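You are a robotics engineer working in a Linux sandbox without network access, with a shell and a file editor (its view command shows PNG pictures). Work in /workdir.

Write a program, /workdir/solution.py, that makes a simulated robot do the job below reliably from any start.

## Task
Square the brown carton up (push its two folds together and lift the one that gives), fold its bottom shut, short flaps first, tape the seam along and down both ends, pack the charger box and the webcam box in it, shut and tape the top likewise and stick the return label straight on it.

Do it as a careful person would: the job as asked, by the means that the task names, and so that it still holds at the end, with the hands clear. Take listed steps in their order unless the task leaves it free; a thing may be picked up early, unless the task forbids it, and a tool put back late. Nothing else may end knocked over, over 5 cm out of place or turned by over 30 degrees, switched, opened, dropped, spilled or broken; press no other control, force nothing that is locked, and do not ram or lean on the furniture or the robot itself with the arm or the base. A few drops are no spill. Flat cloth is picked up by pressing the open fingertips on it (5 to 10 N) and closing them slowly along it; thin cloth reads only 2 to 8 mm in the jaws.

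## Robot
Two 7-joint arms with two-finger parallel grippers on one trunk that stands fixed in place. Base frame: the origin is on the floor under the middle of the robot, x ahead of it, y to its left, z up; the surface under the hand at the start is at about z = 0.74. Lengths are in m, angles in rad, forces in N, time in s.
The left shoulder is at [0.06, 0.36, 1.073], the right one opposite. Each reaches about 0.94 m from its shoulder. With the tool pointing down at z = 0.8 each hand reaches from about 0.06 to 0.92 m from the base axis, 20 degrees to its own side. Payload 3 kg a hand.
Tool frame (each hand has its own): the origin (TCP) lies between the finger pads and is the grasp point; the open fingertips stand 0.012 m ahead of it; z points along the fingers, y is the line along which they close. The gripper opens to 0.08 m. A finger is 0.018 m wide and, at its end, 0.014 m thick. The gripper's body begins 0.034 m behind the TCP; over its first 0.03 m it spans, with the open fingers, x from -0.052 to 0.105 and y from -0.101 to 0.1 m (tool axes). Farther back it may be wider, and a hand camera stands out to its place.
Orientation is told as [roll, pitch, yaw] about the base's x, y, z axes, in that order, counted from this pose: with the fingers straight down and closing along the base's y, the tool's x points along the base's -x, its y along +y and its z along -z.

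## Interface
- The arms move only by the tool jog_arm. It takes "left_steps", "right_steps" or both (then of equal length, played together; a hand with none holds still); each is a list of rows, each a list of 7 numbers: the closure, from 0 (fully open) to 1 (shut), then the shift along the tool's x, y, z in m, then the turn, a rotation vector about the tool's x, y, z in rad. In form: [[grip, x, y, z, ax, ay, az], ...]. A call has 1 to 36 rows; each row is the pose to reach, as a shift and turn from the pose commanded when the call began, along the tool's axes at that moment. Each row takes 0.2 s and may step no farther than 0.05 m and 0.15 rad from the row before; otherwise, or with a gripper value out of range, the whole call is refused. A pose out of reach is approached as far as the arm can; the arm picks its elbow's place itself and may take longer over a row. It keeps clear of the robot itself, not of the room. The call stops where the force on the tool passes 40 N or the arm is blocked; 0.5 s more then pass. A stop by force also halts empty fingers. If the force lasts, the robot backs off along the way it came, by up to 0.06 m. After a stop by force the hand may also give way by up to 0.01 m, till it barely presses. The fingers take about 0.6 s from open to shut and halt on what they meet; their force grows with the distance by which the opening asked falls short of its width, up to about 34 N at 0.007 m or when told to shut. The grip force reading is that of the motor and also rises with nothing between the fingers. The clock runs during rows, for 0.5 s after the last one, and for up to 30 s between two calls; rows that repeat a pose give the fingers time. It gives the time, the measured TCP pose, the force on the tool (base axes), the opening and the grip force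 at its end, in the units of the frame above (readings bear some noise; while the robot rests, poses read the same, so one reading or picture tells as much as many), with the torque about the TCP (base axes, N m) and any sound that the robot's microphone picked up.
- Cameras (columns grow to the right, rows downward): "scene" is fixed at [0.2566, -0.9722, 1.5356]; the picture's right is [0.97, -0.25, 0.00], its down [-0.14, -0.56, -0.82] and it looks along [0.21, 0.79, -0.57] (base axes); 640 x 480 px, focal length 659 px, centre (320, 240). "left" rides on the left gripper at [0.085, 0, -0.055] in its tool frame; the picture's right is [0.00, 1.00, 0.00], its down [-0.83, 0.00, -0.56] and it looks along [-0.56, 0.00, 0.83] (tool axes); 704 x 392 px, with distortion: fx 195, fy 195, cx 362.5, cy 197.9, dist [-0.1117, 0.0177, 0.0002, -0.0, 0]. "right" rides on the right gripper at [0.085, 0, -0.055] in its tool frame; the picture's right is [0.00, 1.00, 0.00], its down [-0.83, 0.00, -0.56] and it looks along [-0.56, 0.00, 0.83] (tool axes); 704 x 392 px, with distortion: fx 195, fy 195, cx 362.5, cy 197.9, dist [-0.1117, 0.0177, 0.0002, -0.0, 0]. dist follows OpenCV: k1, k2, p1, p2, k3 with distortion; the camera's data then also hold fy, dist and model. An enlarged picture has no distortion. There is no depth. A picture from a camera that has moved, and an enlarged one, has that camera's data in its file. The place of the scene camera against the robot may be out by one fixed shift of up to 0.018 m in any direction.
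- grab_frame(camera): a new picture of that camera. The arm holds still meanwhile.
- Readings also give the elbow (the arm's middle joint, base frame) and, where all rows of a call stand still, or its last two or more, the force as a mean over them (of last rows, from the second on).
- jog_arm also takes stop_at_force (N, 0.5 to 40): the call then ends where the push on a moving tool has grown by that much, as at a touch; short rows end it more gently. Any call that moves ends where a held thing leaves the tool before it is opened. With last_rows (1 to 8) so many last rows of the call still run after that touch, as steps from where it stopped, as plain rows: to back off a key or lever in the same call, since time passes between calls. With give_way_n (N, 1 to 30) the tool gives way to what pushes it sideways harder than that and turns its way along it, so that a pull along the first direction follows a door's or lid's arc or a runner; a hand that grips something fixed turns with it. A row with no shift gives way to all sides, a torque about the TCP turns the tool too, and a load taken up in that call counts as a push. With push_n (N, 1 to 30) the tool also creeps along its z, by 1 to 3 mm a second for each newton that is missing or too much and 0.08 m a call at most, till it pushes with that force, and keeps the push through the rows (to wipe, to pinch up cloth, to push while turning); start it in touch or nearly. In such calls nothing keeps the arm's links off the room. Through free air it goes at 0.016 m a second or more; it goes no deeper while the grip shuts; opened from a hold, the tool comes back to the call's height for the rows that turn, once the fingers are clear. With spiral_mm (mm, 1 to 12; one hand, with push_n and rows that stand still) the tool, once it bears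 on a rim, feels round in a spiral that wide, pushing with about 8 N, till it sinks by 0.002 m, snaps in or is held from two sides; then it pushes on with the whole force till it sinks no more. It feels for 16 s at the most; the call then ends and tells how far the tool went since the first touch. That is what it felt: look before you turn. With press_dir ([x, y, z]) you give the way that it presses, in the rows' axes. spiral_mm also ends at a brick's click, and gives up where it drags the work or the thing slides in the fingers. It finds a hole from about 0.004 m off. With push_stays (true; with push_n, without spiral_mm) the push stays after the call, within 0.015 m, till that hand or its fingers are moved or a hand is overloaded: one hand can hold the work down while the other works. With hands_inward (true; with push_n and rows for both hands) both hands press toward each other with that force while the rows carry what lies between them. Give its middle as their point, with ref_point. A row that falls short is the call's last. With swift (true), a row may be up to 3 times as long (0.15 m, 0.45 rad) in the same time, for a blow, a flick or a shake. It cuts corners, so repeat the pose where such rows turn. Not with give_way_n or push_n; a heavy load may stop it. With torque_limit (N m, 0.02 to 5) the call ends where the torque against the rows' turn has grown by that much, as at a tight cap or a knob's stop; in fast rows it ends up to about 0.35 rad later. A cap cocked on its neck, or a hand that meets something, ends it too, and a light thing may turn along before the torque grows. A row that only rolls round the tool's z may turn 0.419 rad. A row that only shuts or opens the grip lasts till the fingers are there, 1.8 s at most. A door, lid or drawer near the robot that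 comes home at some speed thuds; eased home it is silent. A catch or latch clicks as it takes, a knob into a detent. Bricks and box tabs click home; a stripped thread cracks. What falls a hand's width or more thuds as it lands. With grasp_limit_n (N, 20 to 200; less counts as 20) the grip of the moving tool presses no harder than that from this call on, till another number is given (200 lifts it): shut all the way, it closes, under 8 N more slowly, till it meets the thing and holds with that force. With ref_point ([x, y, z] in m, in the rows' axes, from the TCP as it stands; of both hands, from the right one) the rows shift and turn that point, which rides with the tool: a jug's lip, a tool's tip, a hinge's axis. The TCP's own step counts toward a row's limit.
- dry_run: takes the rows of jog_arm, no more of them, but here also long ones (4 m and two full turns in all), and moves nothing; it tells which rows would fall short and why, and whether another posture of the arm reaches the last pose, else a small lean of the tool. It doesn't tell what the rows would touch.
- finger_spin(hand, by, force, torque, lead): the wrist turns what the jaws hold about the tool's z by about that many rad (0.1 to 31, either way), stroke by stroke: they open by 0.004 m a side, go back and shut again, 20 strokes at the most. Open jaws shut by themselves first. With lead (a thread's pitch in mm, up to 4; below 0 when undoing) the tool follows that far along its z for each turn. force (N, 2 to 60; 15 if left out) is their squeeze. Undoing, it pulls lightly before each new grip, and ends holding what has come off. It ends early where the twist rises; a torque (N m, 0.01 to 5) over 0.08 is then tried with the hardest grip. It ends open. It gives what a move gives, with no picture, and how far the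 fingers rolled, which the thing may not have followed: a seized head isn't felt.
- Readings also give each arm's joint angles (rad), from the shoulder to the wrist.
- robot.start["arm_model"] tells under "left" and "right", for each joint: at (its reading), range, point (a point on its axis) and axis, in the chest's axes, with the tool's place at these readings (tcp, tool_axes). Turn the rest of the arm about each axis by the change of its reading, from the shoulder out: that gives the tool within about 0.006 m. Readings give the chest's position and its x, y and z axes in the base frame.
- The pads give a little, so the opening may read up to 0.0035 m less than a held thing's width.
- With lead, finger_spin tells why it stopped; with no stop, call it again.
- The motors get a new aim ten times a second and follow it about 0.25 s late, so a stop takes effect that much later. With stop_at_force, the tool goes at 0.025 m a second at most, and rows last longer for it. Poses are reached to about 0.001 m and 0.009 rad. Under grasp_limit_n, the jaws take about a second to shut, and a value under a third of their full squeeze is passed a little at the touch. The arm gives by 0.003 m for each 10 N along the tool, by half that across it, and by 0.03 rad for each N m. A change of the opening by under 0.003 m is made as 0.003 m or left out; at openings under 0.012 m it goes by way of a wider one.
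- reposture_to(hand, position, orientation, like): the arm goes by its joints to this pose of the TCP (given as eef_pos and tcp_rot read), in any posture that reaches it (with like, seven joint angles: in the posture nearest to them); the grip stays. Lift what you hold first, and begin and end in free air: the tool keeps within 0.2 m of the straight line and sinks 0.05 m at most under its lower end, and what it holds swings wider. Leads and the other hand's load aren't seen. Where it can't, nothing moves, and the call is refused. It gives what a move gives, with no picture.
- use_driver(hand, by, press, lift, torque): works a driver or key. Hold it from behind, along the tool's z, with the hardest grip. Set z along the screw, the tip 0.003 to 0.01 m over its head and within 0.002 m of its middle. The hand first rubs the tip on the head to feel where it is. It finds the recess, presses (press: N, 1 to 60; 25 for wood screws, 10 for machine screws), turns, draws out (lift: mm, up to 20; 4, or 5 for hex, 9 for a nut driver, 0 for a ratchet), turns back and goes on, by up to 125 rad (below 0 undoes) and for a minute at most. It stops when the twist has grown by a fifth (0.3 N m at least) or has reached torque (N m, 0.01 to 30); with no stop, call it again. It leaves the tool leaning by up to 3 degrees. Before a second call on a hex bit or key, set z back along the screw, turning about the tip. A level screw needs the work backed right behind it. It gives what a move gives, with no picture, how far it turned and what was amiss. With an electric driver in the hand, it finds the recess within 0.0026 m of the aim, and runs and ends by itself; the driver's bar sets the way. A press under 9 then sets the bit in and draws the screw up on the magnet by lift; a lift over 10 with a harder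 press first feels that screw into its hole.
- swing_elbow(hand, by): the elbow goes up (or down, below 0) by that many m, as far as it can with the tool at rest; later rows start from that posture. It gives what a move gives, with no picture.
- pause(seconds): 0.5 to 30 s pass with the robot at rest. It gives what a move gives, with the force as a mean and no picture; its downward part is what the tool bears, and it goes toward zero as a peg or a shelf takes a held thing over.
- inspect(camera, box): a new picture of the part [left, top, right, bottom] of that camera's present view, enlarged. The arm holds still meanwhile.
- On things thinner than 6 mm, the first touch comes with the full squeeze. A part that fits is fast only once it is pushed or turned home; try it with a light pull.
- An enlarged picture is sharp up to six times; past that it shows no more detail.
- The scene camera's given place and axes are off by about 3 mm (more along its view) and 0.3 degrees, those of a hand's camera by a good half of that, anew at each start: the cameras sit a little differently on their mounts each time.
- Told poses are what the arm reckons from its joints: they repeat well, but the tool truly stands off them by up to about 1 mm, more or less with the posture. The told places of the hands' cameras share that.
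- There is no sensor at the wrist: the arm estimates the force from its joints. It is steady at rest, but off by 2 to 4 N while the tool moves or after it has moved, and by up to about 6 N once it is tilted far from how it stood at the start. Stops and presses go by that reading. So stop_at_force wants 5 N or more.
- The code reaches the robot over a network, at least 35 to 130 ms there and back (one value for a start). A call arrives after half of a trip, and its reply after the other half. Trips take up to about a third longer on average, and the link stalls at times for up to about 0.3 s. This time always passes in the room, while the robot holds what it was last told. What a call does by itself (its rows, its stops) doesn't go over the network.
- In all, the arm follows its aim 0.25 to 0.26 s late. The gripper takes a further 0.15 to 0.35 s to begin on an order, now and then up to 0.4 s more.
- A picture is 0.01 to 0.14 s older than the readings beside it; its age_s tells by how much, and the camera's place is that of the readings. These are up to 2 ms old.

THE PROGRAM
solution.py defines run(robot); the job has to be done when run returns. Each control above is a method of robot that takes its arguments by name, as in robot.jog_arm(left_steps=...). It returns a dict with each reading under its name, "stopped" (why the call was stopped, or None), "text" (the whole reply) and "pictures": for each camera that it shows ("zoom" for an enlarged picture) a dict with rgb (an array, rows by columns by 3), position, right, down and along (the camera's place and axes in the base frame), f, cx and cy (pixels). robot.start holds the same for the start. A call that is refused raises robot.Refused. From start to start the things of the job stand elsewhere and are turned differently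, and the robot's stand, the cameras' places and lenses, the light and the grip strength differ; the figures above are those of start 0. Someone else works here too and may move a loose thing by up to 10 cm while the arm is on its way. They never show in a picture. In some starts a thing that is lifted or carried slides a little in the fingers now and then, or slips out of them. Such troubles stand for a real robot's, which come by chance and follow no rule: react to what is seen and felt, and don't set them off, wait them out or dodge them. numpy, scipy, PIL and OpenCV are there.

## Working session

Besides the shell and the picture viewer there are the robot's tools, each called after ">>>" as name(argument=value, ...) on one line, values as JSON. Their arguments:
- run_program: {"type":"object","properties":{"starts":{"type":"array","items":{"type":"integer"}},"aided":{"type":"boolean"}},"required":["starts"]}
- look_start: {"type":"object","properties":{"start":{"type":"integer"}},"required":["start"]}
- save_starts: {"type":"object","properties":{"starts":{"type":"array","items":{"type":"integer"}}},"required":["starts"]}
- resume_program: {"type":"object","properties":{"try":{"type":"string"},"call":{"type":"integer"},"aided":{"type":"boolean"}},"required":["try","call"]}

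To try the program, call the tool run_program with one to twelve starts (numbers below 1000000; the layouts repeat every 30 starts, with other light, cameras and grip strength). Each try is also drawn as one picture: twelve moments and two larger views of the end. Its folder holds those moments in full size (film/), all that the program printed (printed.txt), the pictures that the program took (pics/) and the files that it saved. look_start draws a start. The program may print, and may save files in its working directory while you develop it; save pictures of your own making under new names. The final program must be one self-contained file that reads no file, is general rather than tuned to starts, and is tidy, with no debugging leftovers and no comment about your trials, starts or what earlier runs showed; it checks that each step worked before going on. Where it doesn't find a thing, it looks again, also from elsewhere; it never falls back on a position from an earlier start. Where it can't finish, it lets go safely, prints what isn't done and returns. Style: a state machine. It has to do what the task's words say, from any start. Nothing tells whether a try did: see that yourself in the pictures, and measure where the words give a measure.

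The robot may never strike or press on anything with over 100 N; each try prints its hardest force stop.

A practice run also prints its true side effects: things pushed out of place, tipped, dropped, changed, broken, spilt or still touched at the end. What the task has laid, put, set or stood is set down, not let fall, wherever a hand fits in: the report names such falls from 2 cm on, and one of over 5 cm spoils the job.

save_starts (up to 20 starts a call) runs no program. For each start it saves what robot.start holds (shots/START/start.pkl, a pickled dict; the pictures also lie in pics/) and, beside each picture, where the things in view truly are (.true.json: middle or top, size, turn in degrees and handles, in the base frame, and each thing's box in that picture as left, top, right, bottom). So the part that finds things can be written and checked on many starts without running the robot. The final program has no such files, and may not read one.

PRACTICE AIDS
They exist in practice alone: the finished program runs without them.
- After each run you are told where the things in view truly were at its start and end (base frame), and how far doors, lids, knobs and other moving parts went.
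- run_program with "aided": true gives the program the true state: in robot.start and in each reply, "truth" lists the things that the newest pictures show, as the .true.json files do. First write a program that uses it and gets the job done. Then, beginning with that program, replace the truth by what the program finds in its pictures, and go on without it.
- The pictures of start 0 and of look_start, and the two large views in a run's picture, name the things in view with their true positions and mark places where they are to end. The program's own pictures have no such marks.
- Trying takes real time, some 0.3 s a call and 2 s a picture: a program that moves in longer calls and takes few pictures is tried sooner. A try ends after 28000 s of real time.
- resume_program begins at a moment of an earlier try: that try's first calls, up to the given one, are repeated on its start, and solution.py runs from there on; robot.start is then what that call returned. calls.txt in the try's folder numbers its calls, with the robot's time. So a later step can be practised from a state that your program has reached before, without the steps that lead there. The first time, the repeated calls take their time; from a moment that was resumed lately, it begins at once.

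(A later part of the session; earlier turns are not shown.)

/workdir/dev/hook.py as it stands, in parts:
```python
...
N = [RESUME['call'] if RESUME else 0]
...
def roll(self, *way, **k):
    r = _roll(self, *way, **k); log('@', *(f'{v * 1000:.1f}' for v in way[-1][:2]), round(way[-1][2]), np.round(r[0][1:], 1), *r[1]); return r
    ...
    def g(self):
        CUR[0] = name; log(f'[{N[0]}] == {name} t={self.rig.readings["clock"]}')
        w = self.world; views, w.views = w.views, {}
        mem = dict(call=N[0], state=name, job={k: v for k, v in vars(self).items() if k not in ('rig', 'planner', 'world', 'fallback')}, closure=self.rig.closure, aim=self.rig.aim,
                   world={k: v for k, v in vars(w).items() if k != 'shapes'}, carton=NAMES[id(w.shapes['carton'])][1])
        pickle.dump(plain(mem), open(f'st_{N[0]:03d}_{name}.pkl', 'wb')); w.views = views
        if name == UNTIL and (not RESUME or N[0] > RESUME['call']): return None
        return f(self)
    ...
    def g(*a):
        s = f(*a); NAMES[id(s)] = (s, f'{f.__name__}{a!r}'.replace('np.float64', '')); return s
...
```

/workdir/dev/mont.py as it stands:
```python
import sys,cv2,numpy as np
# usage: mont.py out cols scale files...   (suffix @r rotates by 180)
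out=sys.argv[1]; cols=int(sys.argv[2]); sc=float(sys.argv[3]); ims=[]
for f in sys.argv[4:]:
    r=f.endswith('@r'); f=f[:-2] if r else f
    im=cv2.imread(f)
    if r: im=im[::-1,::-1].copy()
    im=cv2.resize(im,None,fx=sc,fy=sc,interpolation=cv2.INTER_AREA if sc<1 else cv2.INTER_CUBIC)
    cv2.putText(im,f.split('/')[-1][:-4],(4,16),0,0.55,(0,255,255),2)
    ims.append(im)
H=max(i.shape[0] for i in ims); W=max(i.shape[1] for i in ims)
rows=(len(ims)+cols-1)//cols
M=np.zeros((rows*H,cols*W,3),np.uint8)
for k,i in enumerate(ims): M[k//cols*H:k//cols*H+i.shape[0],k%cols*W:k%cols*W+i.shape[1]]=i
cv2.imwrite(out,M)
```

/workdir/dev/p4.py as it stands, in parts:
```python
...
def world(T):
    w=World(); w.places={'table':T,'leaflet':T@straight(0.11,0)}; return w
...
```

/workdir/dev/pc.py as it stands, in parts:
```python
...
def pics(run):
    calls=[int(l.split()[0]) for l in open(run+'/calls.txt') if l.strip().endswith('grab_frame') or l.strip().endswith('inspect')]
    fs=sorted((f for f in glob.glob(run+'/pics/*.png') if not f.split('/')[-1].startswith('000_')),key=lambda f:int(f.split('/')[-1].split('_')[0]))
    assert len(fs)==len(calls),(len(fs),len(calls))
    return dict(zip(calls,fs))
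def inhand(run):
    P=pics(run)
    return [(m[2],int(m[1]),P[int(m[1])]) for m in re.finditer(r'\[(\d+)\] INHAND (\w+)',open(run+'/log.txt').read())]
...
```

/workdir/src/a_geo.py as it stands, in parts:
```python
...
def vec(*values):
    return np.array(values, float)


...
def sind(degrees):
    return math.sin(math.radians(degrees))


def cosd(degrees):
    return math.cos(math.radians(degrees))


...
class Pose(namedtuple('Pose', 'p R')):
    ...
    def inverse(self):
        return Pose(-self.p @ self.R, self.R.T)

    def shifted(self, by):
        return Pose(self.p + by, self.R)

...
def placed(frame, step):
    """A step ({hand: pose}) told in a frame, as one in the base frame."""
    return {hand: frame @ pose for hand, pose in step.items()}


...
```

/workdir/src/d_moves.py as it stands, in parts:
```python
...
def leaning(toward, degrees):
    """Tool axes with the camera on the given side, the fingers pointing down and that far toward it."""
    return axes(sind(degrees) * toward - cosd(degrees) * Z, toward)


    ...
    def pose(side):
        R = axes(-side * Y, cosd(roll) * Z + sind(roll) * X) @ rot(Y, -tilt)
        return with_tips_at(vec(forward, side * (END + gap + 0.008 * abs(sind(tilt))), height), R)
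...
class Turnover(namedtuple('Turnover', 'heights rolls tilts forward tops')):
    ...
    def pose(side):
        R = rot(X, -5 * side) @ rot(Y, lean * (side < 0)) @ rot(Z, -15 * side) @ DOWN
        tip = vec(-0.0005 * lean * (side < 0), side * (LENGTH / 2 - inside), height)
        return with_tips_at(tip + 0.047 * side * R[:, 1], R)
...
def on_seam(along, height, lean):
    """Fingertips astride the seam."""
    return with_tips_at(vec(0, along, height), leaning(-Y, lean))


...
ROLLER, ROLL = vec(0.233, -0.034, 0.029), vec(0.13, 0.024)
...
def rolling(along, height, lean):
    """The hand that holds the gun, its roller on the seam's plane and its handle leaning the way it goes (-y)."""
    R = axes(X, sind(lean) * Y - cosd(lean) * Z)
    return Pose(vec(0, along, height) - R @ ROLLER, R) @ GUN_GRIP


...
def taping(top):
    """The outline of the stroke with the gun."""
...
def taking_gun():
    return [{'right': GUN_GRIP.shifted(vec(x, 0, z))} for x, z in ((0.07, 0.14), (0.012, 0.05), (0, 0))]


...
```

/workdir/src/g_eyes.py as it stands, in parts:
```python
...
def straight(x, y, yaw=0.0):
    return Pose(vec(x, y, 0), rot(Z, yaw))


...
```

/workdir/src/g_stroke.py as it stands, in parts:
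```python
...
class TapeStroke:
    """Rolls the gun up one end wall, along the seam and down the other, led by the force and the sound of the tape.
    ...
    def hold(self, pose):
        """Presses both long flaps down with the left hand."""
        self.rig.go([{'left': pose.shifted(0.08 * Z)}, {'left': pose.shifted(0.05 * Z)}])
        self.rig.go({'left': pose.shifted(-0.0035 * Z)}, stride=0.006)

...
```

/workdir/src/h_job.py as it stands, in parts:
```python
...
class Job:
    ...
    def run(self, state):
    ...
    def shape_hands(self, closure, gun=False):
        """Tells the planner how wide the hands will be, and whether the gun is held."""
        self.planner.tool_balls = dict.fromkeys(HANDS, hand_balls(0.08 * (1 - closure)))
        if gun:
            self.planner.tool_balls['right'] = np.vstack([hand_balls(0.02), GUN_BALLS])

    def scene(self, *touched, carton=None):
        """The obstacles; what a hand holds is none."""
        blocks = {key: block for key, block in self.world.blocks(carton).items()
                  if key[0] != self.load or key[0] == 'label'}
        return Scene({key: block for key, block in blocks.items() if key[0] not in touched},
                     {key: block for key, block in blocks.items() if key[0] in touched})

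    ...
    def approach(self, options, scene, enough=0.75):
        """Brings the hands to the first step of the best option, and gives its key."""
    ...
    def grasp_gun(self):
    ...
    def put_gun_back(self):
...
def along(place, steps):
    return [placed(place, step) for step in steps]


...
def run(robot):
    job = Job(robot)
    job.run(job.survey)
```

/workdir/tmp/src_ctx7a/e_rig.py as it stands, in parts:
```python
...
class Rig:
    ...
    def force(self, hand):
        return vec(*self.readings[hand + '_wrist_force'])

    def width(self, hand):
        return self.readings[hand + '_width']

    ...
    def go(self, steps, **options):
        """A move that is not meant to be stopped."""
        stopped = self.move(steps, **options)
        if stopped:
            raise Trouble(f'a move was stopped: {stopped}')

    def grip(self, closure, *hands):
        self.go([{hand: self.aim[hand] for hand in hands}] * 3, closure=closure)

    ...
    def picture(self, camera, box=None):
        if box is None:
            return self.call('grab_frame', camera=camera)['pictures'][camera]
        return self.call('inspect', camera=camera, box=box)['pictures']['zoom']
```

```bash
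cd /workdir; cat dev/hook.py dev/make.py; cat dev/x5.py; cat dev/lg.sh dev/tg.sh
```

```text
# ================= dev hook
import pickle, time, traceback, base64
np.set_printoptions(precision=3, suppress=True, linewidth=200)
LOG = open('log.txt', 'w')
def log(*a): print(*a, file=LOG, flush=True)
N = [RESUME['call'] if RESUME else 0]
def short_truth(rep):
    T = {t['name'].replace('brown carton ', '').replace('brown carton', 'front'): t for t in rep.get('truth') or []}
    return T
def carton_truth(T):
    f = T.get('front'); b = T.get('back wall')
    ang = ' '.join(f"{''.join(w[0] for w in k.split())}={t['now']:.0f}" for k, t in sorted(T.items()) if 'now' in t)
    mid = (np.array(f['centre']) + b['centre']) / 2 if f and b else None
    return f"mid {mid} front {f and (f['centre'], f['yaw'], f['tilt'])} {ang}"
_call = Rig.call
def call(self, control, **a):
    rep = _call(self, control, **a)
    N[0] += 1
    if control in ('jog_arm', 'pause', 'reposture_to'):
        R = self.readings
        log(f"  [{N[0]}] {control[:3]} {'L' * ('left_steps' in a)}{'R' * ('right_steps' in a)}{a.get('hand', '')} FL{R['left_wrist_force']} FR{R['right_wrist_force']} w {R['left_width']} {R['right_width']}",
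            rep.get('heard') or '', rep['stopped'] or '', *[k for k in rep if 'leant' in k or 'short' in k])
        if rep['stopped'] and 'stop_at_force' not in a or any('leant' in k for k in rep): print(N[0], 'STOP', str(rep['stopped'])[:70], *[k for k in rep if 'leant' in k])
    return rep
Rig.call = call
_look = Job.look
def look(self, hands=HANDS):
    if TRUTH: self.rig.picture('scene')
    n0 = N[0]; _look(self, hands); w = self.world
    pickle.dump(dict(calls={h: n0 + 1 + i for i, h in enumerate(hands)}, q=self.rig.postures, widths={h: self.rig.width(h) for h in HANDS}, places={k: tuple(v) for k, v in w.places.items()},
                     greys=w.greys, state=CUR[0], upright=self.upright, carton=w.shapes['carton'].extras, truth=self.rig.readings.get('truth')), open(f'look_{n0 + 1:03d}.pkl', 'wb'))
    if TRUTH: log(f'  [{n0 + 1}] truth', carton_truth(short_truth(self.rig.readings)))
Job.look = look
_locate = locate
def locate(views, shape, area, expected=None):
    s = _locate(views, shape, area, expected); LAST[0] = s
    return s
LAST = [None]; CUR = [None]
_sight = World.sight
def sight(self, name, shape, expected):
    s = _sight(self, name, shape, expected); old = self.places.get(name)
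    if s.place is not None:
        d = old and old.inverse() @ s.place
        log(f'  [{N[0]}] spy {name} m={s.match:.2f} {s.place.p[:2]} {s.place.yaw:.1f} ex={np.round(s.extras)}', f'moved {np.round(d.p[:2] * 1e3)} {d.yaw:.1f}' if old else '')
        ims = []
        for v in self.views.values():
            im = np.clip(v.rgb[:, :, ::-1], 0, 255).astype(np.uint8).copy()
            if name != 'table':
                for k, f in shape.parts(*s.extras):
                    cv2.drawContours(im, cv2.findContours(v.silhouette(s.place @ f), cv2.RETR_LIST, cv2.CHAIN_APPROX_NONE)[0], -1, (0, 255, 0), 1)
            ims.append(im)
        if CUR[0] != 'survey' or s.match < 0.6: cv2.imwrite(f'spy_{N[0]:03d}_{name[:3]}.jpg', np.hstack(ims))
        if d and np.linalg.norm(d.p) > 0.02 and s.match > 0.55: print(N[0], CUR[0], name, 'moved', np.round(d.p[:2] * 1e3), round(s.match, 2))
    else: log(f'  [{N[0]}] spy {name} nothing')
    if s.match < 0.55: print(N[0], 'not seen', name, round(float(s.match), 2))
    return s
World.sight = sight
_grasp = Job.grasp_gun
def grasp_gun(self):
    r = _grasp(self); log('  grip force', self.rig.readings['right_grip_force']); self.rig.picture('right'); log(f'  [{N[0]}] INHAND grip'); return r
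Job.grasp_gun = grasp_gun
for _n in ('up_the_first_end', 'down_the_second_end'):
    def _w(self, f=getattr(TapeStroke, _n), n=_n):
        self.rig.picture('right'); log(f'  [{N[0]}] INHAND {n}'); return f(self)
    setattr(TapeStroke, _n, _w)
_gc = Job.get_clear
def get_clear(self):
    log(f'[{N[0]}] TROUBLE', traceback.format_exc().splitlines()[-1]); print('@', N[0], end=' '); return _gc(self)
Job.get_clear = get_clear
_roll = TapeStroke.roll
def roll(self, *way, **k):
    r = _roll(self, *way, **k); log('@', *(f'{v * 1000:.1f}' for v in way[-1][:2]), round(way[-1][2]), np.round(r[0][1:], 1), *r[1]); return r
TapeStroke.roll = roll
_repose = Rig.repose
def repose(self, hand, pose, like):
    ok = _repose(self, hand, pose, like)
    if not ok: log('  REFUSED', hand, pose.p, like)
    return ok
Rig.repose = repose
_approach = Job.approach
def approach(self, options, scene, *a):
    key, plan = self.best(options, scene, *a); log(f'  plan {str(key)[:90]} {plan.merit:.2f} {plan.why}')
    return _approach(self, options, scene, *a)
Job.approach = approach
_route = Planner.route
def route(self, *a):
    r = _route(self, *a); log(f'  route {r[0]:.2f}', [h for h, _ in r[1]]); return r
Planner.route = route
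_pb = Job.places_by
def places_by(self, c, half, *a):
    t = time.time(); r = _pb(self, c, half, *a)
    if time.time() - t > 0.0 and sys._getframe(2).f_code.co_name != 'merits': log(f'  place[{sys._getframe(1).f_code.co_name}] {r[0]:.2f}', r[1] and (r[1].p[:2], round(r[1].yaw)), f'{time.time() - t:.1f}s')
    return r
import sys
Job.places_by = places_by
def wrap_state(name):
    f = getattr(Job, name)
    def g(self):
        CUR[0] = name; log(f'[{N[0]}] == {name} t={self.rig.readings["clock"]}')
        w = self.world; views, w.views = w.views, {}
        mem = dict(call=N[0], state=name, job={k: v for k, v in vars(self).items() if k not in ('rig', 'planner', 'world', 'fallback')}, closure=self.rig.closure, aim=self.rig.aim,
                   world={k: v for k, v in vars(w).items() if k != 'shapes'}, carton=NAMES[id(w.shapes['carton'])][1])
        pickle.dump(plain(mem), open(f'st_{N[0]:03d}_{name}.pkl', 'wb')); w.views = views
        if name == UNTIL and (not RESUME or N[0] > RESUME['call']): return None
        return f(self)
    g.__name__ = name; g.__doc__ = f.__doc__; setattr(Job, name, g)
def plain(v):
    if isinstance(v, Pose): return ('POSE', v.p, v.R)
    if isinstance(v, dict): return {k: plain(x) for k, x in v.items()}
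    return v
def unplain(v):
    if isinstance(v, tuple) and v and isinstance(v[0], str) and v[0] == 'POSE': return Pose(v[1], v[2])
    if isinstance(v, dict): return {k: unplain(x) for k, x in v.items()}
    return v
NAMES = {id(FLAT_CARTON): (0, 'FLAT_CARTON')}
def _named(f):
    def g(*a):
        s = f(*a); NAMES[id(s)] = (s, f'{f.__name__}{a!r}'.replace('np.float64', '')); return s
    return g
standing, lying = _named(standing), _named(lying)
for _n in STATES:
    if hasattr(Job, _n): wrap_state(_n)
def run(robot):
    t0 = time.time()
    if RESUME: robot.start['arm_model'] = ARM_MODEL
    job = Job(robot); state = job.survey
    if RESUME:
        m = unplain(RESUME); vars(job).update(m['job']); vars(job.world).update(m['world']); job.rig.closure = m['closure']; job.rig.aim = m['aim'] or job.rig.aim
        job.world.shapes['carton'] = eval(m['carton']); state = getattr(job, m['state'])
    try:
        (globals()['experiment'](job) if 'experiment' in globals() else job.run(state))
    except Exception as e:
        log(traceback.format_exc()); print(N[0], CUR[0], 'EXC', repr(e)[:200])
    print('end', N[0], CUR[0], f'{time.time() - t0:.0f}s')
"""make.py [final] [until=state] [from=runs/x/st_..pkl] [truth] [x=dev/exp.py]"""
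import sys,glob,pickle,base64
a=dict((x.split('=')+[''])[:2] for x in sys.argv[1:])
s=''.join(open(f).read() for f in sorted(glob.glob('/workdir/src/*.py')))
if 'final' not in a:
    b=lambda d:f"__import__('pickle').loads(__import__('base64').b64decode({base64.b64encode(d)!r}))"
    s+=f"\nTRUTH={'truth' in a}\nUNTIL={a.get('until')!r}\nSTATES={open('/workdir/dev/states.txt').read().split()!r}\n"
    if 'from' in a:
        f=glob.glob(a['from'])[0]; print(f)
        s+=f"RESUME={b(open(f,'rb').read())}\nARM_MODEL={pickle.load(open('/workdir/shots/16/start.pkl','rb'))['arm_model']!r}\n"
    else: s+="RESUME=None\n"
    s+=open('/workdir/dev/hook.py').read()
    if 'x' in a: s+='\n'+open(a['x']).read()
compile(s,'solution.py','exec'); open(a.get('out','/workdir/solution.py'),'w').write(s)
def experiment(job):
    self = job; rig = job.rig
    def show(tag):
        rgb = rig.picture('right')['rgb'].astype(int); col = rgb[:, 355:370].mean(1)
        edge = np.argmax(np.diff(col[:320, 0]))
        rig.picture('scene'); g = [t for t in rig.readings['truth'] if 'gun' in t['name']]
        s = ''
        if g:
            G = rig.pose('right') @ GUN_GRIP.inverse(); g = g[0]
            if tag == 'grip0': print(g)
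            s = f"c{np.round((G.inverse() @ vec(*g['centre'])) * 1e3)} h{np.round((G.inverse() @ vec(*g['handles'][0])) * 1e3)}"
        print(tag, round(rig.readings['clock']), edge, rig.width('right'), s.replace('.', '').replace('  ', ' '))
    for k in range(4):
        place = self.grasp_gun(); over, near, _ = along(place, taking_gun()); show(f'grip{k}')
        rig.go(near, stride=0.01); show('near'); rig.go(over); show('over')
        rig.go(raised(over, 0.1)); rig.go(placed(Pose(vec(0, 0.1, 0), np.eye(3)), raised(over, 0.1))); rig.go(over); show('moved')
        rig.go(near); self.release_gun(place)
#!/bin/bash
# lg.sh [run dir] : state log without moves
d=${1:-$(ls -d /workdir/runs/* | tail -1)}; grep -v '^@\|\] \(jog\|rep\|pau\)\|^  route 1.00\|^    \|^  File' $d/log.txt | sed 's/Turnover(heights=[^)]*), //; s/, forward.*, to / /' | cut -c1-${W:-170}
#!/bin/bash
d=${1:-$(ls -d /workdir/runs/* | tail -1)}; grep '^@' $d/log.txt | sed 's/  */ /g; s/@ //; s/\[ /[/g; s/ \]/]/' | awk '{printf "%s; ", $0} END{print ""}'
```

```bash
cd /workdir; cat dev/x4.py; cat dev/pc.py; ls runs/061_start34/pics | head -40; cat runs/061_start34/printed.txt; ls runs/051_start47/st_* runs/051_start35/st_* runs/051_start34/st_*
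```

```text
def experiment(job):
    self = job; rig = job.rig
    def T(h='right'): return vec(*rig.readings[h + '_wrist_torque'])
    place = self.grasp_gun(); over, near, _ = along(place, taking_gun())
    f0, t0 = rig.force('right'), T()
    rig.go(near, stride=0.01); rig.go([near] * 3); print('lifted', (rig.force('right') - f0) @ place.R, (T() - t0) @ place.R)
    rig.go(over)
    top, place = self.top, self.world.places['carton']
    self.shape_hands(0.35, gun=True)
    self.approach({0: along(place, taping(top))}, self.scene('carton')); rig.grip(0.35, 'left')
    s = TapeStroke(rig, place @ straight(-0.035, 0), top)
    s.hold(place @ on_seam(-0.07, top, 10))
    def row(a, up, lean):
        s.roll((a, up, lean), (a, up, lean), stride=0.01)
        return (rig.force('right') @ place.R)[1], (T() @ place.R)[0], rig.width('right') * 1e3
    for lean in (-12, -27):
        s.roll((0.15, -0.03, lean), stride=0.01); out = []
        for a in np.arange(0.132, 0.095, -0.003):
            r = row(a, -0.03, lean); out.append(f'{a*1e3:.0f}:{r[0]:.1f}/{r[1]:.2f}/{r[2]:.1f}')
            if r[2] > 23.2: break
        print(lean, *out, rig.sounds); s.roll((0.15, -0.03, lean), stride=0.01)
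    s.roll((0.15, 0.05, -10), (0.1, 0.05, -10), stride=0.02)
    rig.go([{'left': s.first_hold.shifted(0.06 * Z)}, {'left': s.aside}])
    s.roll((-0.1, 0.05, 40), (-0.15, 0.04, 50), stride=0.02)
    s.hold(place @ holding(top)[2])
    for lean in (50, 62, 75, 88):
        s.roll((-0.15, -0.03, lean), stride=0.01); out = []
        for a in np.arange(-0.135, -0.095, 0.003):
            r = row(a, -0.03, lean); out.append(f'{a*1e3:.0f}:{r[0]:.1f}/{r[1]:.2f}/{r[2]:.1f}')
            if r[2] > 23.0 or r[0] < -11: break
        print(lean, *out, rig.sounds); s.roll((-0.15, -0.03, lean), stride=0.01)
"""picture file of a call"""
import glob,re,json,sys
def pics(run):
    calls=[int(l.split()[0]) for l in open(run+'/calls.txt') if l.strip().endswith('grab_frame') or l.strip().endswith('inspect')]
    fs=sorted((f for f in glob.glob(run+'/pics/*.png') if not f.split('/')[-1].startswith('000_')),key=lambda f:int(f.split('/')[-1].split('_')[0]))
    assert len(fs)==len(calls),(len(fs),len(calls))
    return dict(zip(calls,fs))
def inhand(run):
    P=pics(run)
    return [(m[2],int(m[1]),P[int(m[1])]) for m in re.finditer(r'\[(\d+)\] INHAND (\w+)',open(run+'/log.txt').read())]
if __name__=='__main__':
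    print(*[f for _,_,f in inhand(sys.argv[1])])
192_right.json
192_right.png
204_scene.json
204_scene.png
205_right.json
205_right.png
209_right.json
209_right.png
210_right.json
210_right.png
211_scene.json
211_scene.png
213_right.json
213_right.png
214_scene.json
214_scene.png
216_right.json
216_right.png
217_scene.json
217_scene.png
221_right.json
221_right.png
222_scene.json
222_scene.png
231_scene.json
231_scene.png
232_right.json
232_right.png
236_right.json
236_right.png
237_right.json
237_right.png
238_scene.json
238_scene.png
240_right.json
240_right.png
241_scene.json
241_scene.png
243_right.json
243_right.png
{'name': 'red tape gun', 'centre': [0.449, -0.471, 0.769], 'size': [0.307, 0.125, 0.058], 'yaw': 10.0, 'tilt': 0, 'foot_top_z': [0.74, 0.798], 'handles': [[0.361, -0.505, 0.769]]}
grip0 302 205 0.0219 c[92 17 29] h[-1 0 29]
near 304 317 0.0219 c[92 17 20] h[-1 -0 36]
over 305 316 0.0219 c[92 17 20] h[-1 0 35]
moved 310 316 0.0219 c[92 18 20] h[ 0 0 36]
grip1 329 209 0.0219 c[92 17 29] h[-2 -0 29]
near 331 318 0.0219 c[92 17 22] h[-1 0 35]
over 332 318 0.0219 c[92 17 22] h[-2 0 35]
moved 337 318 0.0219 c[91 18 21] h[-1 1 35]
grip2 365 207 0.0219 c[92 18 29] h[-1 -0 29]
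near 367 316 0.0219 c[91 17 21] h[-0 0 35]
over 369 316 0.0219 c[92 18 20] h[-0 -0 35]
moved 373 316 0.0219 c[92 18 20] h[-1 -0 35]
grip3 391 200 0.0219 c[92 17 29] h[-1 -0 29]
near 393 316 0.0219 c[92 18 21] h[-1 -0 35]
over 395 316 0.0219 c[91 18 21] h[-1 1 35]
moved 400 316 0.0219 c[91 17 20] h[-0 -0 35]
end 278 None 102s
runs/051_start34/st_000_survey.pkl
runs/051_start34/st_008_make_room.pkl
runs/051_start34/st_008_move_gun_aside.pkl
runs/051_start34/st_025_make_room.pkl
runs/051_start34/st_042_square.pkl
runs/051_start34/st_066_check_square.pkl
runs/051_start34/st_078_stand_up.pkl
runs/051_start34/st_100_check_standing.pkl
runs/051_start34/st_110_carry.pkl
runs/051_start34/st_126_fold_short.pkl
runs/051_start34/st_142_fold_long.pkl
runs/051_start34/st_161_take_gun.pkl
runs/051_start34/st_179_tape.pkl
runs/051_start34/st_214_take_gun.pkl
runs/051_start34/st_214_tape.pkl
runs/051_start34/st_232_take_gun.pkl
runs/051_start34/st_232_tape.pkl
runs/051_start34/st_268_take_gun.pkl
runs/051_start34/st_268_tape.pkl
runs/051_start34/st_287_put_gun_back.pkl
runs/051_start35/st_000_survey.pkl
runs/051_start35/st_008_make_room.pkl
runs/051_start35/st_008_move_gun_aside.pkl
runs/051_start35/st_026_make_room.pkl
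runs/051_start35/st_041_square.pkl
runs/051_start35/st_067_check_square.pkl
runs/051_start35/st_079_stand_up.pkl
runs/051_start35/st_100_check_standing.pkl
runs/051_start35/st_110_carry.pkl
runs/051_start35/st_127_fold_short.pkl
runs/051_start35/st_144_fold_long.pkl
runs/051_start35/st_163_take_gun.pkl
runs/051_start35/st_183_tape.pkl
runs/051_start35/st_253_take_gun.pkl
runs/051_start35/st_253_tape.pkl
runs/051_start35/st_309_put_gun_back.pkl
runs/051_start35/st_324_check_tape.pkl
runs/051_start35/st_335_turn_over.pkl
runs/051_start35/st_363_check_upright.pkl
runs/051_start35/st_375_carry.pkl
runs/051_start35/st_391_spread.pkl
runs/051_start35/st_411_take_box.pkl
runs/051_start35/st_429_take_box.pkl
runs/051_start35/st_442_stow_box.pkl
runs/051_start35/st_450_take_box.pkl
runs/051_start35/st_463_stow_box.pkl
runs/051_start35/st_472_fold_short.pkl
runs/051_start35/st_486_fold_long.pkl
runs/051_start35/st_507_take_gun.pkl
runs/051_start35/st_527_tape.pkl
runs/051_start35/st_592_put_gun_back.pkl
runs/051_start35/st_605_check_tape.pkl
runs/051_start35/st_617_take_label.pkl
runs/051_start35/st_637_stick_label.pkl
runs/051_start35/st_665_check_label.pkl
runs/051_start47/st_000_survey.pkl
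runs/051_start47/st_016_make_room.pkl
runs/051_start47/st_016_move_gun_aside.pkl
runs/051_start47/st_032_make_room.pkl
runs/051_start47/st_049_square.pkl
runs/051_start47/st_077_check_square.pkl
runs/051_start47/st_087_stand_up.pkl
runs/051_start47/st_108_check_standing.pkl
runs/051_start47/st_116_carry.pkl
runs/051_start47/st_132_fold_short.pkl
runs/051_start47/st_149_fold_long.pkl
runs/051_start47/st_168_take_gun.pkl
runs/051_start47/st_186_tape.pkl
runs/051_start47/st_252_put_gun_back.pkl
runs/051_start47/st_265_check_tape.pkl
runs/051_start47/st_274_turn_over.pkl
runs/051_start47/st_302_check_upright.pkl
runs/051_start47/st_314_carry.pkl
runs/051_start47/st_330_spread.pkl
runs/051_start47/st_350_take_box.pkl
runs/051_start47/st_365_stow_box.pkl
runs/051_start47/st_373_take_box.pkl
runs/051_start47/st_384_stow_box.pkl
runs/051_start47/st_392_fold_short.pkl
runs/051_start47/st_406_fold_long.pkl
runs/051_start47/st_426_take_gun.pkl
runs/051_start47/st_444_tape.pkl
runs/051_start47/st_505_put_gun_back.pkl
runs/051_start47/st_518_check_tape.pkl
runs/051_start47/st_527_take_label.pkl
runs/051_start47/st_545_stick_label.pkl
runs/051_start47/st_574_check_label.pkl
```

```bash
cd /workdir; python - <<E
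import sys; sys.path.insert(0,'dev')
from pc import *
a=inhand('runs/051_start35'); b=inhand('runs/051_start34')
print(a,b)
import subprocess
fs=[a[1][2],a[2][2],b[1][2],b[2][2]]
subprocess.run(['python','dev/mont.py','/tmp/m.png','2','1',*fs])
E
```

```text
[('grip', 22, 'runs/051_start35/pics/026_right.png'), ('grip', 181, 'runs/051_start35/pics/208_right.png'), ('up_the_first_end', 198, 'runs/051_start35/pics/226_right.png'), ('down_the_second_end', 236, 'runs/051_start35/pics/267_right.png'), ('up_the_first_end', 262, 'runs/051_start35/pics/294_right.png'), ('down_the_second_end', 295, 'runs/051_start35/pics/329_right.png'), ('grip', 525, 'runs/051_start35/pics/563_right.png'), ('up_the_first_end', 544, 'runs/051_start35/pics/585_right.png'), ('down_the_second_end', 578, 'runs/051_start35/pics/620_right.png')] [('grip', 21, 'runs/051_start34/pics/025_right.png'), ('grip', 177, 'runs/051_start34/pics/206_right.png'), ('up_the_first_end', 193, 'runs/051_start34/pics/223_right.png'), ('up_the_first_end', 247, 'runs/051_start34/pics/281_right.png')]
```

View /tmp/m.png

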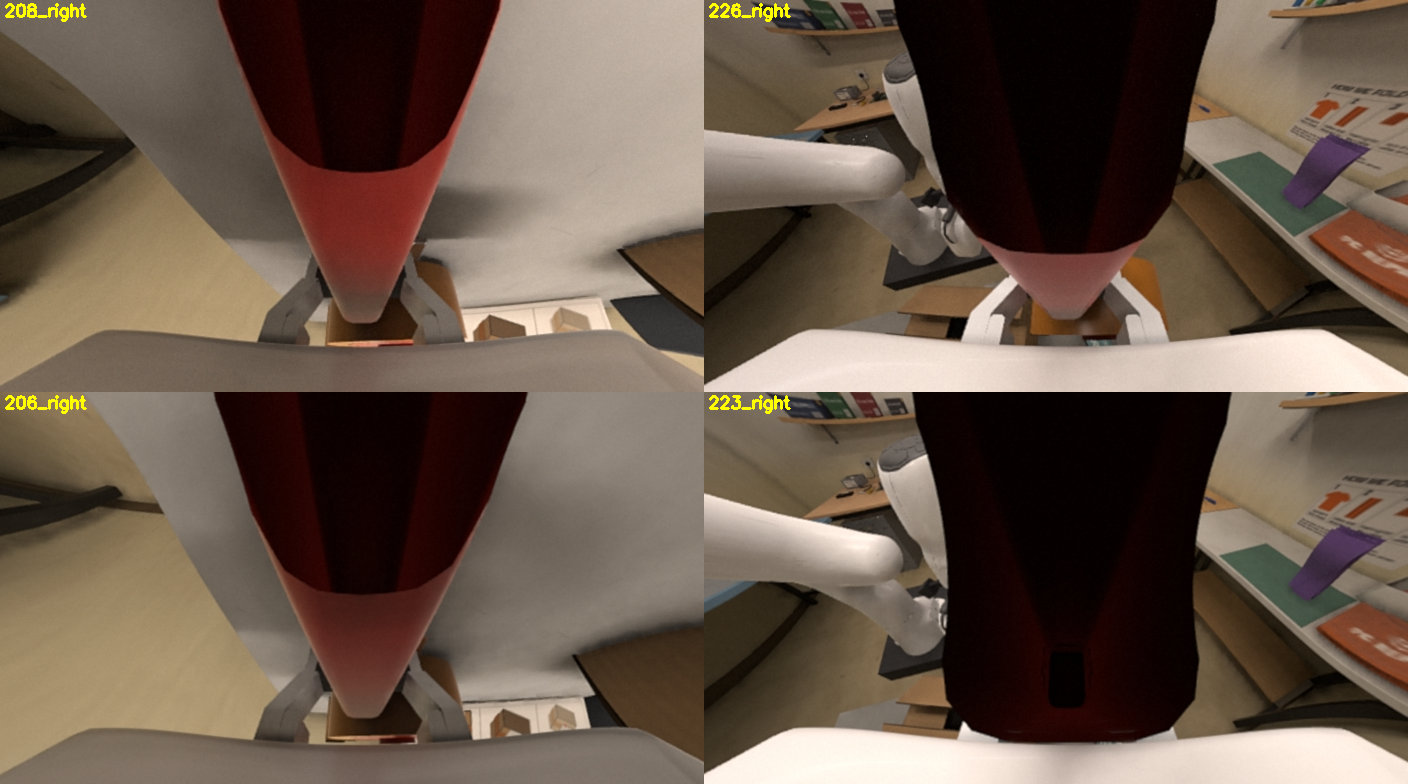

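```bash
cd /workdir; cat > dev/x6.py <<'E'
def experiment(job):
    global GUN_GRIP, GUN_BALLS
    self = job; rig = job.rig
    def T(h='right'): return vec(*rig.readings[h + '_wrist_torque'])
    def show(tag):
        rig.picture('scene'); g = [t for t in rig.readings['truth'] if 'gun' in t['name']]
        s = ''
        if g:
            G = rig.pose('right') @ GUN_GRIP.inverse(); g = g[0]
            s = f"c{np.round((G.inverse() @ vec(*g['centre'])) * 1e3)} h{np.round((G.inverse() @ vec(*g['handles'][0])) * 1e3)}"
        print(tag, rig.width('right'), s.replace('.', '').replace('  ', ' '))
    for u, w, lean in ((0.05, 0.029, 15), (0.05, 0.0225, 15), (0.05, 0.028, 24), (0.048, 0.0185, 9)):
        GUN_GRIP = Pose(vec(u, 0, w), leaning(-X, -lean))
        GUN_BALLS = np.array([(*GUN_GRIP.inverse() @ vec(x, y, ROLLER[2]), radius) for x, y, radius in (
            (-0.05, 0, 0.018), (0.21, -0.025, 0.03), *((*ROLL + 0.028 * vec(cosd(t), sind(t)), 0.032) for t in range(0, 360, 60)))])
        print('==', u, w, lean)
        place = self.grasp_gun(); over, near, _ = along(place, taking_gun()); show('grip')
        rig.go(near, stride=0.01); rig.go(over); show('over')
        top, place = self.top, self.world.places['carton']
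        self.shape_hands(0.35, gun=True)
        self.approach({0: along(place, taping(top))}, self.scene('carton')); rig.grip(0.35, 'left')
        for ll, (y, z) in ((-35, (-0.07, 0.12)), (-20, (-0.03, 0.2))):
            rig.go({'left': place @ Pose(vec(0, y, top + z), leaning(-Y, ll))}); rig.picture('left')
        s = TapeStroke(rig, place @ straight(-0.035, 0), top)
        s.hold(place @ on_seam(-0.07, top, 10))
        def row(a, up, lean):
            s.roll((a, up, lean), (a, up, lean), stride=0.01)
            return (rig.force('right') @ place.R)[1], (T() @ place.R)[0], rig.width('right') * 1e3
        s.roll((0.15, -0.03, 3), stride=0.01); out = []
        for a in np.arange(0.130, 0.095, -0.002):
            r = row(a, -0.03, 3); out.append(f'{a*1e3:.0f}:{r[0]:.1f}/{r[1]:.2f}/{r[2]:.1f}')
            if r[2] > 23.2: break
        print(*out, rig.sounds); s.roll((0.15, -0.03, 3), stride=0.01); s.roll((0.15, 0.1, 0), stride=0.02); show('after')
        rig.go([{'left': s.first_hold.shifted(0.08 * Z)}, {'left': s.aside}])
        self.put_gun_back()
E
python dev/make.py truth from=runs/051_start34/st_161_take_gun.pkl x=dev/x6.py
```

```text
runs/051_start34/st_161_take_gun.pkl
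```

>>> resume_program(try="runs/051_start34", call=161, aided=true)

```text
start 34: the program ran to its end; ended at 328 s after 34 calls; force stops 0; side effects: tape gun is still touched; picture: runs/062_start34/film.png
truly, at the start (base frame, m): brown carton middle [0.464, -0.105, 0.742], turned -95.0 degrees; charger box middle [0.355, 0.106, 0.758], turned 99.0 degrees; brown carton inside top [0.42, -0.101, 0.818], turned -95.0 degrees; webcam box middle [0.509, 0.124, 0.76], turned -123.0 degrees; return label middle [0.625, 0.132, 0.815], turned -86.0 degrees; label feeder middle [0.651, 0.133, 0.777], turned -86.0 degrees; carton leaflet middle [0.709, -0.182, 0.882], turned -91.0 degrees; brown carton back top flap middle [0.541, -0.261, 0.751], turned to 0.0 degrees (shut 90.0, open 0.0); brown carton back wall middle [0.452, -0.254, 0.751], turned to 178.0 degrees (shut 90.0, open 0.0); brown carton front top flap middle [0.553, -0.112, 0.742], turned to 0.0 degrees (shut 90.0, open 0.0); brown carton left top flap middle [0.552, -0.077, 0.748], turned to 0.0 degrees (shut 90.0, open 0.0); brown carton left wall middle [0.467, -0.07, 0.748], turned to 2.0 degrees (shut 90.0, open 0.0); brown carton right wall middle [0.449, -0.289, 0.744], turned to 2.0 degrees (shut 90.0, open 0.0); brown carton back bottom flap middle [0.364, -0.247, 0.751], turned to 0.0 degrees (shut 90.0, open 0.0); brown carton front bottom flap middle [0.376, -0.097, 0.742], turned to 0.0 degrees (shut 90.0, open 0.0); brown carton left bottom flap middle [0.383, -0.063, 0.748], turned to 0.0 degrees (shut 90.0, open 0.0)
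truly, at the end (base frame, m): brown carton middle [0.324, -0.129, 0.866], turned -108.0 degrees; charger box middle [0.355, 0.106, 0.758], turned 99.0 degrees; webcam box middle [0.509, 0.124, 0.76], turned -123.0 degrees; return label middle [0.625, 0.132, 0.815], turned -86.0 degrees; red tape gun middle [0.456, 0.036, 1.16], turned 167.0 degrees; brown carton front bottom flap middle [0.353, -0.138, 0.94], turned to 53.0 degrees (shut 90.0, open 0.0); brown carton right bottom flap middle [0.375, -0.227, 0.91], turned to 95.4 degrees (shut 90.0, open 0.0); brown carton back bottom flap middle [0.439, -0.173, 0.94], turned to 53.1 degrees (shut 90.0, open 0.0); brown carton left bottom flap middle [0.418, -0.085, 0.913], turned to 90.8 degrees (shut 90.0, open 0.0); brown carton right wall middle [0.362, -0.262, 0.866], turned to 87.4 degrees (shut 90.0, open 0.0); brown carton back wall middle [0.468, -0.183, 0.866], turned to 92.6 degrees (shut 90.0, open 0.0); brown carton left wall middle [0.431, -0.049, 0.866], turned to 87.4 degrees (shut 90.0, open 0.0); brown carton front top flap middle [0.324, -0.129, 0.778], turned to 0.2 degrees (shut 90.0, open 0.0); brown carton right top flap middle [0.361, -0.262, 0.782], turned to 0.0 degrees (shut 90.0, open 0.0); brown carton back top flap middle [0.467, -0.182, 0.778], turned to 1.9 degrees (shut 90.0, open 0.0); brown carton left top flap middle [0.431, -0.049, 0.782], turned to 0.0 degrees (shut 90.0, open 0.0)
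truly, parts that move: brown carton back top flap turns from 90 (shut) to 0 (open) degrees: 0 at the start, 0 to 1.9 on the way, 1.9 at the end; brown carton back wall turns from 90 (shut) to 0 (open) degrees: 178 at the start, 92.6 to 178 on the way, 92.6 at the end; brown carton front top flap turns from 90 (shut) to 0 (open) degrees: 0 at the start, 0 to 0.2 on the way, 0.2 at the end; brown carton left top flap turns from 90 (shut) to 0 (open) degrees: 0 at the start, 0 to 0 on the way, 0 at the end; brown carton left wall turns from 90 (shut) to 0 (open) degrees: 2 at the start, 2 to 87.4 on the way, 87.4 at the end; brown carton right wall turns from 90 (shut) to 0 (open) degrees: 2 at the start, 2 to 87.4 on the way, 87.4 at the end; brown carton back bottom flap turns from 90 (shut) to 0 (open) degrees: 0 at the start, 0 to 53.1 on the way, 53.1 at the end; brown carton front bottom flap turns from 90 (shut) to 0 (open) degrees: 0 at the start, 0 to 53 on the way, 53 at the end
== 0.05 0.029 15
grip 0.0219 c[92 18 29] h[-2 0 29]
over 0.0219 c[91 18 29] h[-1 1 29]
195 None EXC Trouble('a move was stopped: a hand fell short of its aim')
end 195 None 34s
```

```bash
cd /workdir; python - <<'E'
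s=open('dev/x6.py').read()
a=s.index("        self.approach({0: along(place, taping(top))}"); b=s.index("        s = TapeStroke")
s=s[:a]+'''        for al, beta, L in [((-0.08, 60, 0), (-0.02, 30, 25)), ((0.0, 45, 15),), ((-0.1, 30, 25),), ()][k]:
            right = rolling(al, top + 0.08, beta); gun = right @ GUN_GRIP.inverse()
            R = leaning(Y, -L); cam = gun @ vec(0.13, 0.24, 0.029)
            left = Pose(cam - R @ vec(0.085, 0, -0.055), R)
            self.shape_hands(0, gun=True)
            try:
                self.approach({0: [placed(place, {'left': left, 'right': right})]}, self.scene()); rig.grip(0, 'left'); rig.picture('left'); print('pic', N[0])
            except Trouble as t: print(t)
        self.shape_hands(0.35, gun=True)
        self.approach({0: along(place, taping(top))}, self.scene('carton')); rig.grip(0.35, 'left')
'''+s[b:]
s=s.replace("for u, w, lean in ((0.05, 0.029, 15), (0.05, 0.0225, 15), (0.05, 0.028, 24), (0.048, 0.0185, 9)):","for k, (u, w, lean) in enumerate(((0.05, 0.029, 15), (0.05, 0.0225, 15), (0.05, 0.028, 24), (0.048, 0.0185, 9))):")
open('dev/x6.py','w').write(s)
E
python dev/make.py truth from=runs/051_start34/st_161_take_gun.pkl x=dev/x6.py
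```

```text
runs/051_start34/st_161_take_gun.pkl
```

>>> resume_program(try="runs/051_start34", call=161, aided=true)

```text
start 34: the program ran to its end; ended at 675 s after 272 calls; force stops 0; side effects: none; picture: runs/063_start34/film.png
truly, at the start (base frame, m): brown carton middle [0.464, -0.105, 0.742], turned -95.0 degrees; charger box middle [0.355, 0.106, 0.758], turned 99.0 degrees; brown carton inside top [0.42, -0.101, 0.818], turned -95.0 degrees; webcam box middle [0.509, 0.124, 0.76], turned -123.0 degrees; return label middle [0.625, 0.132, 0.815], turned -86.0 degrees; label feeder middle [0.651, 0.133, 0.777], turned -86.0 degrees; carton leaflet middle [0.709, -0.182, 0.882], turned -91.0 degrees; brown carton back top flap middle [0.541, -0.261, 0.751], turned to 0.0 degrees (shut 90.0, open 0.0); brown carton back wall middle [0.452, -0.254, 0.751], turned to 178.0 degrees (shut 90.0, open 0.0); brown carton front top flap middle [0.553, -0.112, 0.742], turned to 0.0 degrees (shut 90.0, open 0.0); brown carton left top flap middle [0.552, -0.077, 0.748], turned to 0.0 degrees (shut 90.0, open 0.0); brown carton left wall middle [0.467, -0.07, 0.748], turned to 2.0 degrees (shut 90.0, open 0.0); brown carton right wall middle [0.449, -0.289, 0.744], turned to 2.0 degrees (shut 90.0, open 0.0); brown carton back bottom flap middle [0.364, -0.247, 0.751], turned to 0.0 degrees (shut 90.0, open 0.0); brown carton front bottom flap middle [0.376, -0.097, 0.742], turned to 0.0 degrees (shut 90.0, open 0.0); brown carton left bottom flap middle [0.383, -0.063, 0.748], turned to 0.0 degrees (shut 90.0, open 0.0)
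truly, at the end (base frame, m): brown carton middle [0.286, -0.064, 0.866], turned -113.0 degrees; charger box middle [0.355, 0.106, 0.758], turned 99.0 degrees; brown carton inside top [0.356, -0.094, 0.911], turned -113.0 degrees; webcam box middle [0.509, 0.124, 0.76], turned -123.0 degrees; return label middle [0.625, 0.132, 0.815], turned -86.0 degrees; red tape gun middle [0.451, -0.472, 0.769], turned 9.0 degrees; brown carton right wall middle [0.312, -0.196, 0.866], turned to 91.1 degrees (shut 90.0, open 0.0); brown carton right top flap middle [0.312, -0.196, 0.782], turned to 0.0 degrees (shut 90.0, open 0.0); brown carton right bottom flap middle [0.327, -0.16, 0.91], turned to 95.1 degrees (shut 90.0, open 0.0); brown carton back wall middle [0.428, -0.122, 0.866], turned to 88.9 degrees (shut 90.0, open 0.0); carton leaflet middle [0.709, -0.182, 0.882], turned -91.0 degrees; brown carton back bottom flap middle [0.4, -0.11, 0.94], turned to 53.3 degrees (shut 90.0, open 0.0); brown carton back top flap middle [0.428, -0.122, 0.778], turned to -0.0 degrees (shut 90.0, open 0.0); brown carton front bottom flap middle [0.314, -0.076, 0.94], turned to 53.2 degrees (shut 90.0, open 0.0)
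truly, parts that move: brown carton back top flap turns from 90 (shut) to 0 (open) degrees: 0 at the start, -0.5 to 2.1 on the way, -0 at the end; brown carton back wall turns from 90 (shut) to 0 (open) degrees: 178 at the start, 87.6 to 178 on the way, 88.9 at the end; brown carton front top flap turns from 90 (shut) to 0 (open) degrees: 0 at the start, 0 to 4.3 on the way, 4.1 at the end; brown carton left top flap turns from 90 (shut) to 0 (open) degrees: 0 at the start, 0 to 0 on the way, 0 at the end; brown carton left wall turns from 90 (shut) to 0 (open) degrees: 2 at the start, 2 to 92.4 on the way, 88.8 at the end; brown carton right wall turns from 90 (shut) to 0 (open) degrees: 2 at the start, 2 to 92.4 on the way, 91.1 at the end; brown carton back bottom flap turns from 90 (shut) to 0 (open) degrees: 0 at the start, 0 to 90.4 on the way, 53.3 at the end; brown carton front bottom flap turns from 90 (shut) to 0 (open) degrees: 0 at the start, 0 to 90.3 on the way, 53.2 at the end
== 0.05 0.029 15
grip 0.0219 c[92 18 29] h[-2 1 30]
over 0.0219 c[92 17 27] h[-1 0 32]
pic 194
pic 201
130:1.8/-0.17/21.9 128:0.5/0.04/21.9 126:1.3/0.28/21.9 124:3.4/0.44/21.9 122:4.7/0.55/21.9 120:5.2/0.66/22.1 118:5.1/0.80/22.3 116:4.6/0.82/22.4 114:4.9/0.83/22.4 112:5.0/0.85/22.8 110:5.6/0.82/23.0 108:4.9/0.85/23.1 106:5.5/0.92/23.3 []
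after 0.0219 c[94 17 28] h[ 1 -0 31]
== 0.05 0.0225 15
grip 0.0224 c[92 17 29] h[-2 3 29]
over 0.0162 c[ 12 -6 -95] h[-82 -16 -81]
261 STOP stopped (right hand): the held thing left the tool; the commanded pose
a change of posture was stopped: stopped (right hand): the held thing left the tool; the commanded pose is now the measured one
130:1.5/0.18/0.0 128:-0.1/0.13/0.0 126:0.3/0.28/0.0 124:-0.6/0.31/0.0 122:0.6/0.20/0.0 120:1.5/0.16/0.0 118:-0.2/0.18/0.0 116:-0.3/0.15/0.0 114:0.3/0.11/0.0 112:1.1/0.13/0.0 110:0.7/0.16/0.0 108:0.6/0.15/0.0 106:1.4/0.17/0.0 104:1.3/0.14/0.0 102:0.9/0.12/0.0 100:0.0/0.16/0.0 98:0.6/0.13/0.0 96:1.4/0.01/0.0 []
after 0.0 c[ 483 -529 210] h[ 483 -585 134]
== 0.05 0.028 24
318 put_gun_back tape gun moved [-33. -26.] 0.7
324 put_gun_back tape gun moved [  9. -27.] 0.77
grip 0.0224 c[91 17 34] h[-4 2 23]
over 0.0219 c[90 18 33] h[-3 1 23]
pic 351
130:5.5/0.90/23.0 128:4.3/1.01/23.1 126:5.7/0.96/23.3 []
after 0.0219 c[92 17 33] h[-1 -1 23]
== 0.048 0.0185 9
grip 0.0219 c[91 18 29] h[-1 0 29]
over 0.0219 c[93 18 26] h[-1 1 32]
130:5.0/0.75/24.0 []
after 0.0219 c[96 17 26] h[ 2 -1 32]
end 433 put_gun_back 300s
```

```bash
cd /workdir; python - <<E
import sys; sys.path.insert(0,'dev')
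from pc import *
P=pics('runs/063_start34')
import subprocess
fs=[P[c] for c in (194,201,351)]
subprocess.run(['python','dev/mont.py','/tmp/m.png','2','1.2',*fs])
E
grep -n "plan\|route" runs/063_start34/log.txt | head -20
```

```text
1:  plan 0 0.81 right joint limit
2:  route 1.00 ['left', 'right']
24:  plan 0 0.59 left singularity
25:  route 1.00 ['left', 'right']
36:  plan 0 0.91 other arm
37:  route 1.00 ['left', 'right']
44:  plan 0 0.62 other arm
45:  route 1.00 ['left', 'right']
94:  plan 0.035 0.81 right joint limit
95:  route 1.00 ['left', 'right']
109:  plan 0 0.82 right joint limit
110:  route 1.00 ['right']
124:  plan 0 0.90 other arm
125:  route 1.00 ['left', 'right']
127:  plan 0 0.54 other arm
128:  route 1.00 ['left', 'right']
187:  plan 0.035 0.82 right joint limit
188:  route 1.00 ['left', 'right']
203:  plan 0 0.81 right joint limit
204:  route 1.00 ['right']Traceback (most recent call last):
  File "<stdin>", line 3, in <module>
  File "/workdir/dev/pc.py", line 6, in pics
    assert len(fs)==len(calls),(len(fs),len(calls))
           ^^^^^^^^^^^^^^^^^^^
AssertionError: (32, 64)
```

View /tmp/m.png

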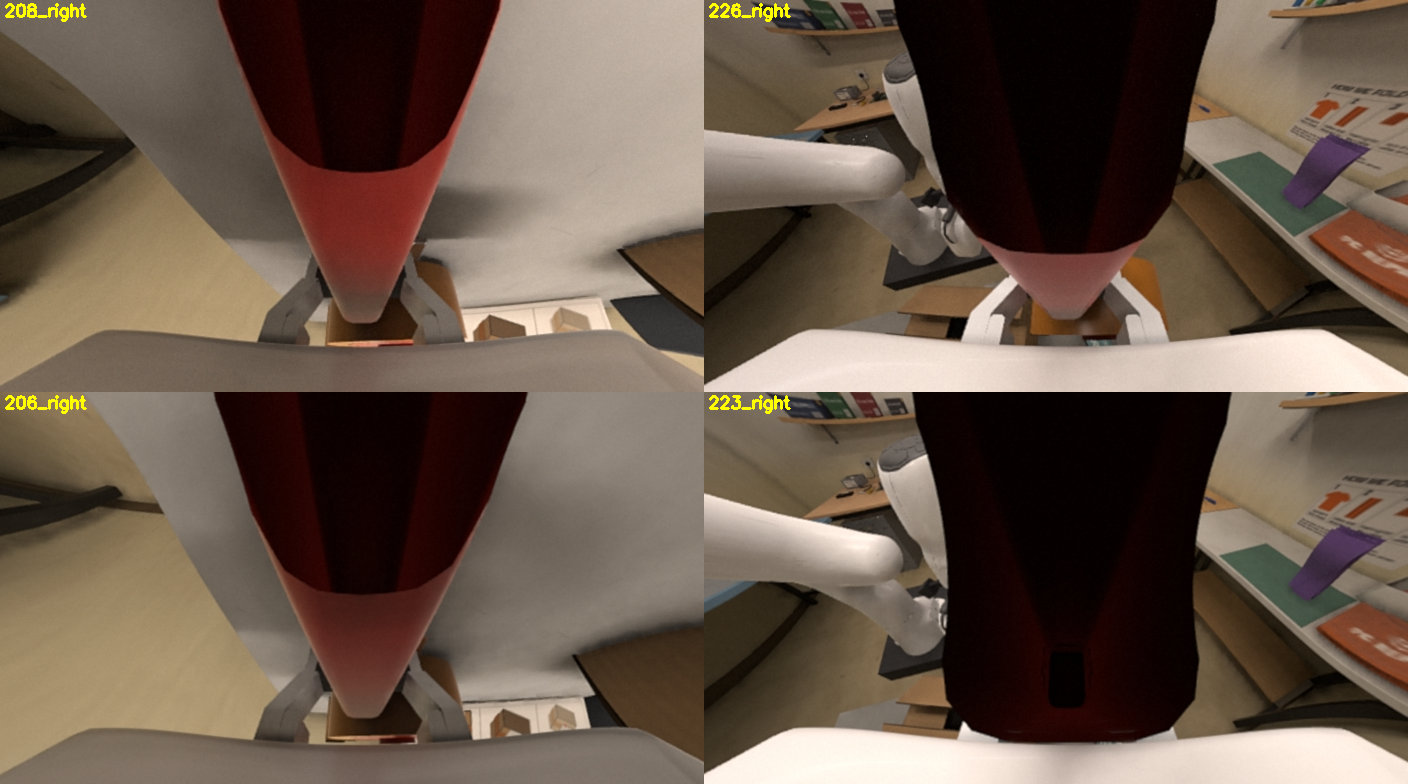

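```bash
cd /workdir; sed -i 's/    assert len(fs)==len(calls),(len(fs),len(calls))/    calls=calls[len(calls)-len(fs):]/' dev/pc.py; python - <<E
import sys; sys.path.insert(0,'dev')
from pc import *
P=pics('runs/063_start34')
import subprocess
fs=[P[c] for c in (194,201,351)]; print(fs)
subprocess.run(['python','dev/mont.py','/tmp/m.png','2','1.2',*fs])
E
```

```text
['runs/063_start34/pics/228_left.png', 'runs/063_start34/pics/235_left.png', 'runs/063_start34/pics/391_left.png']
```

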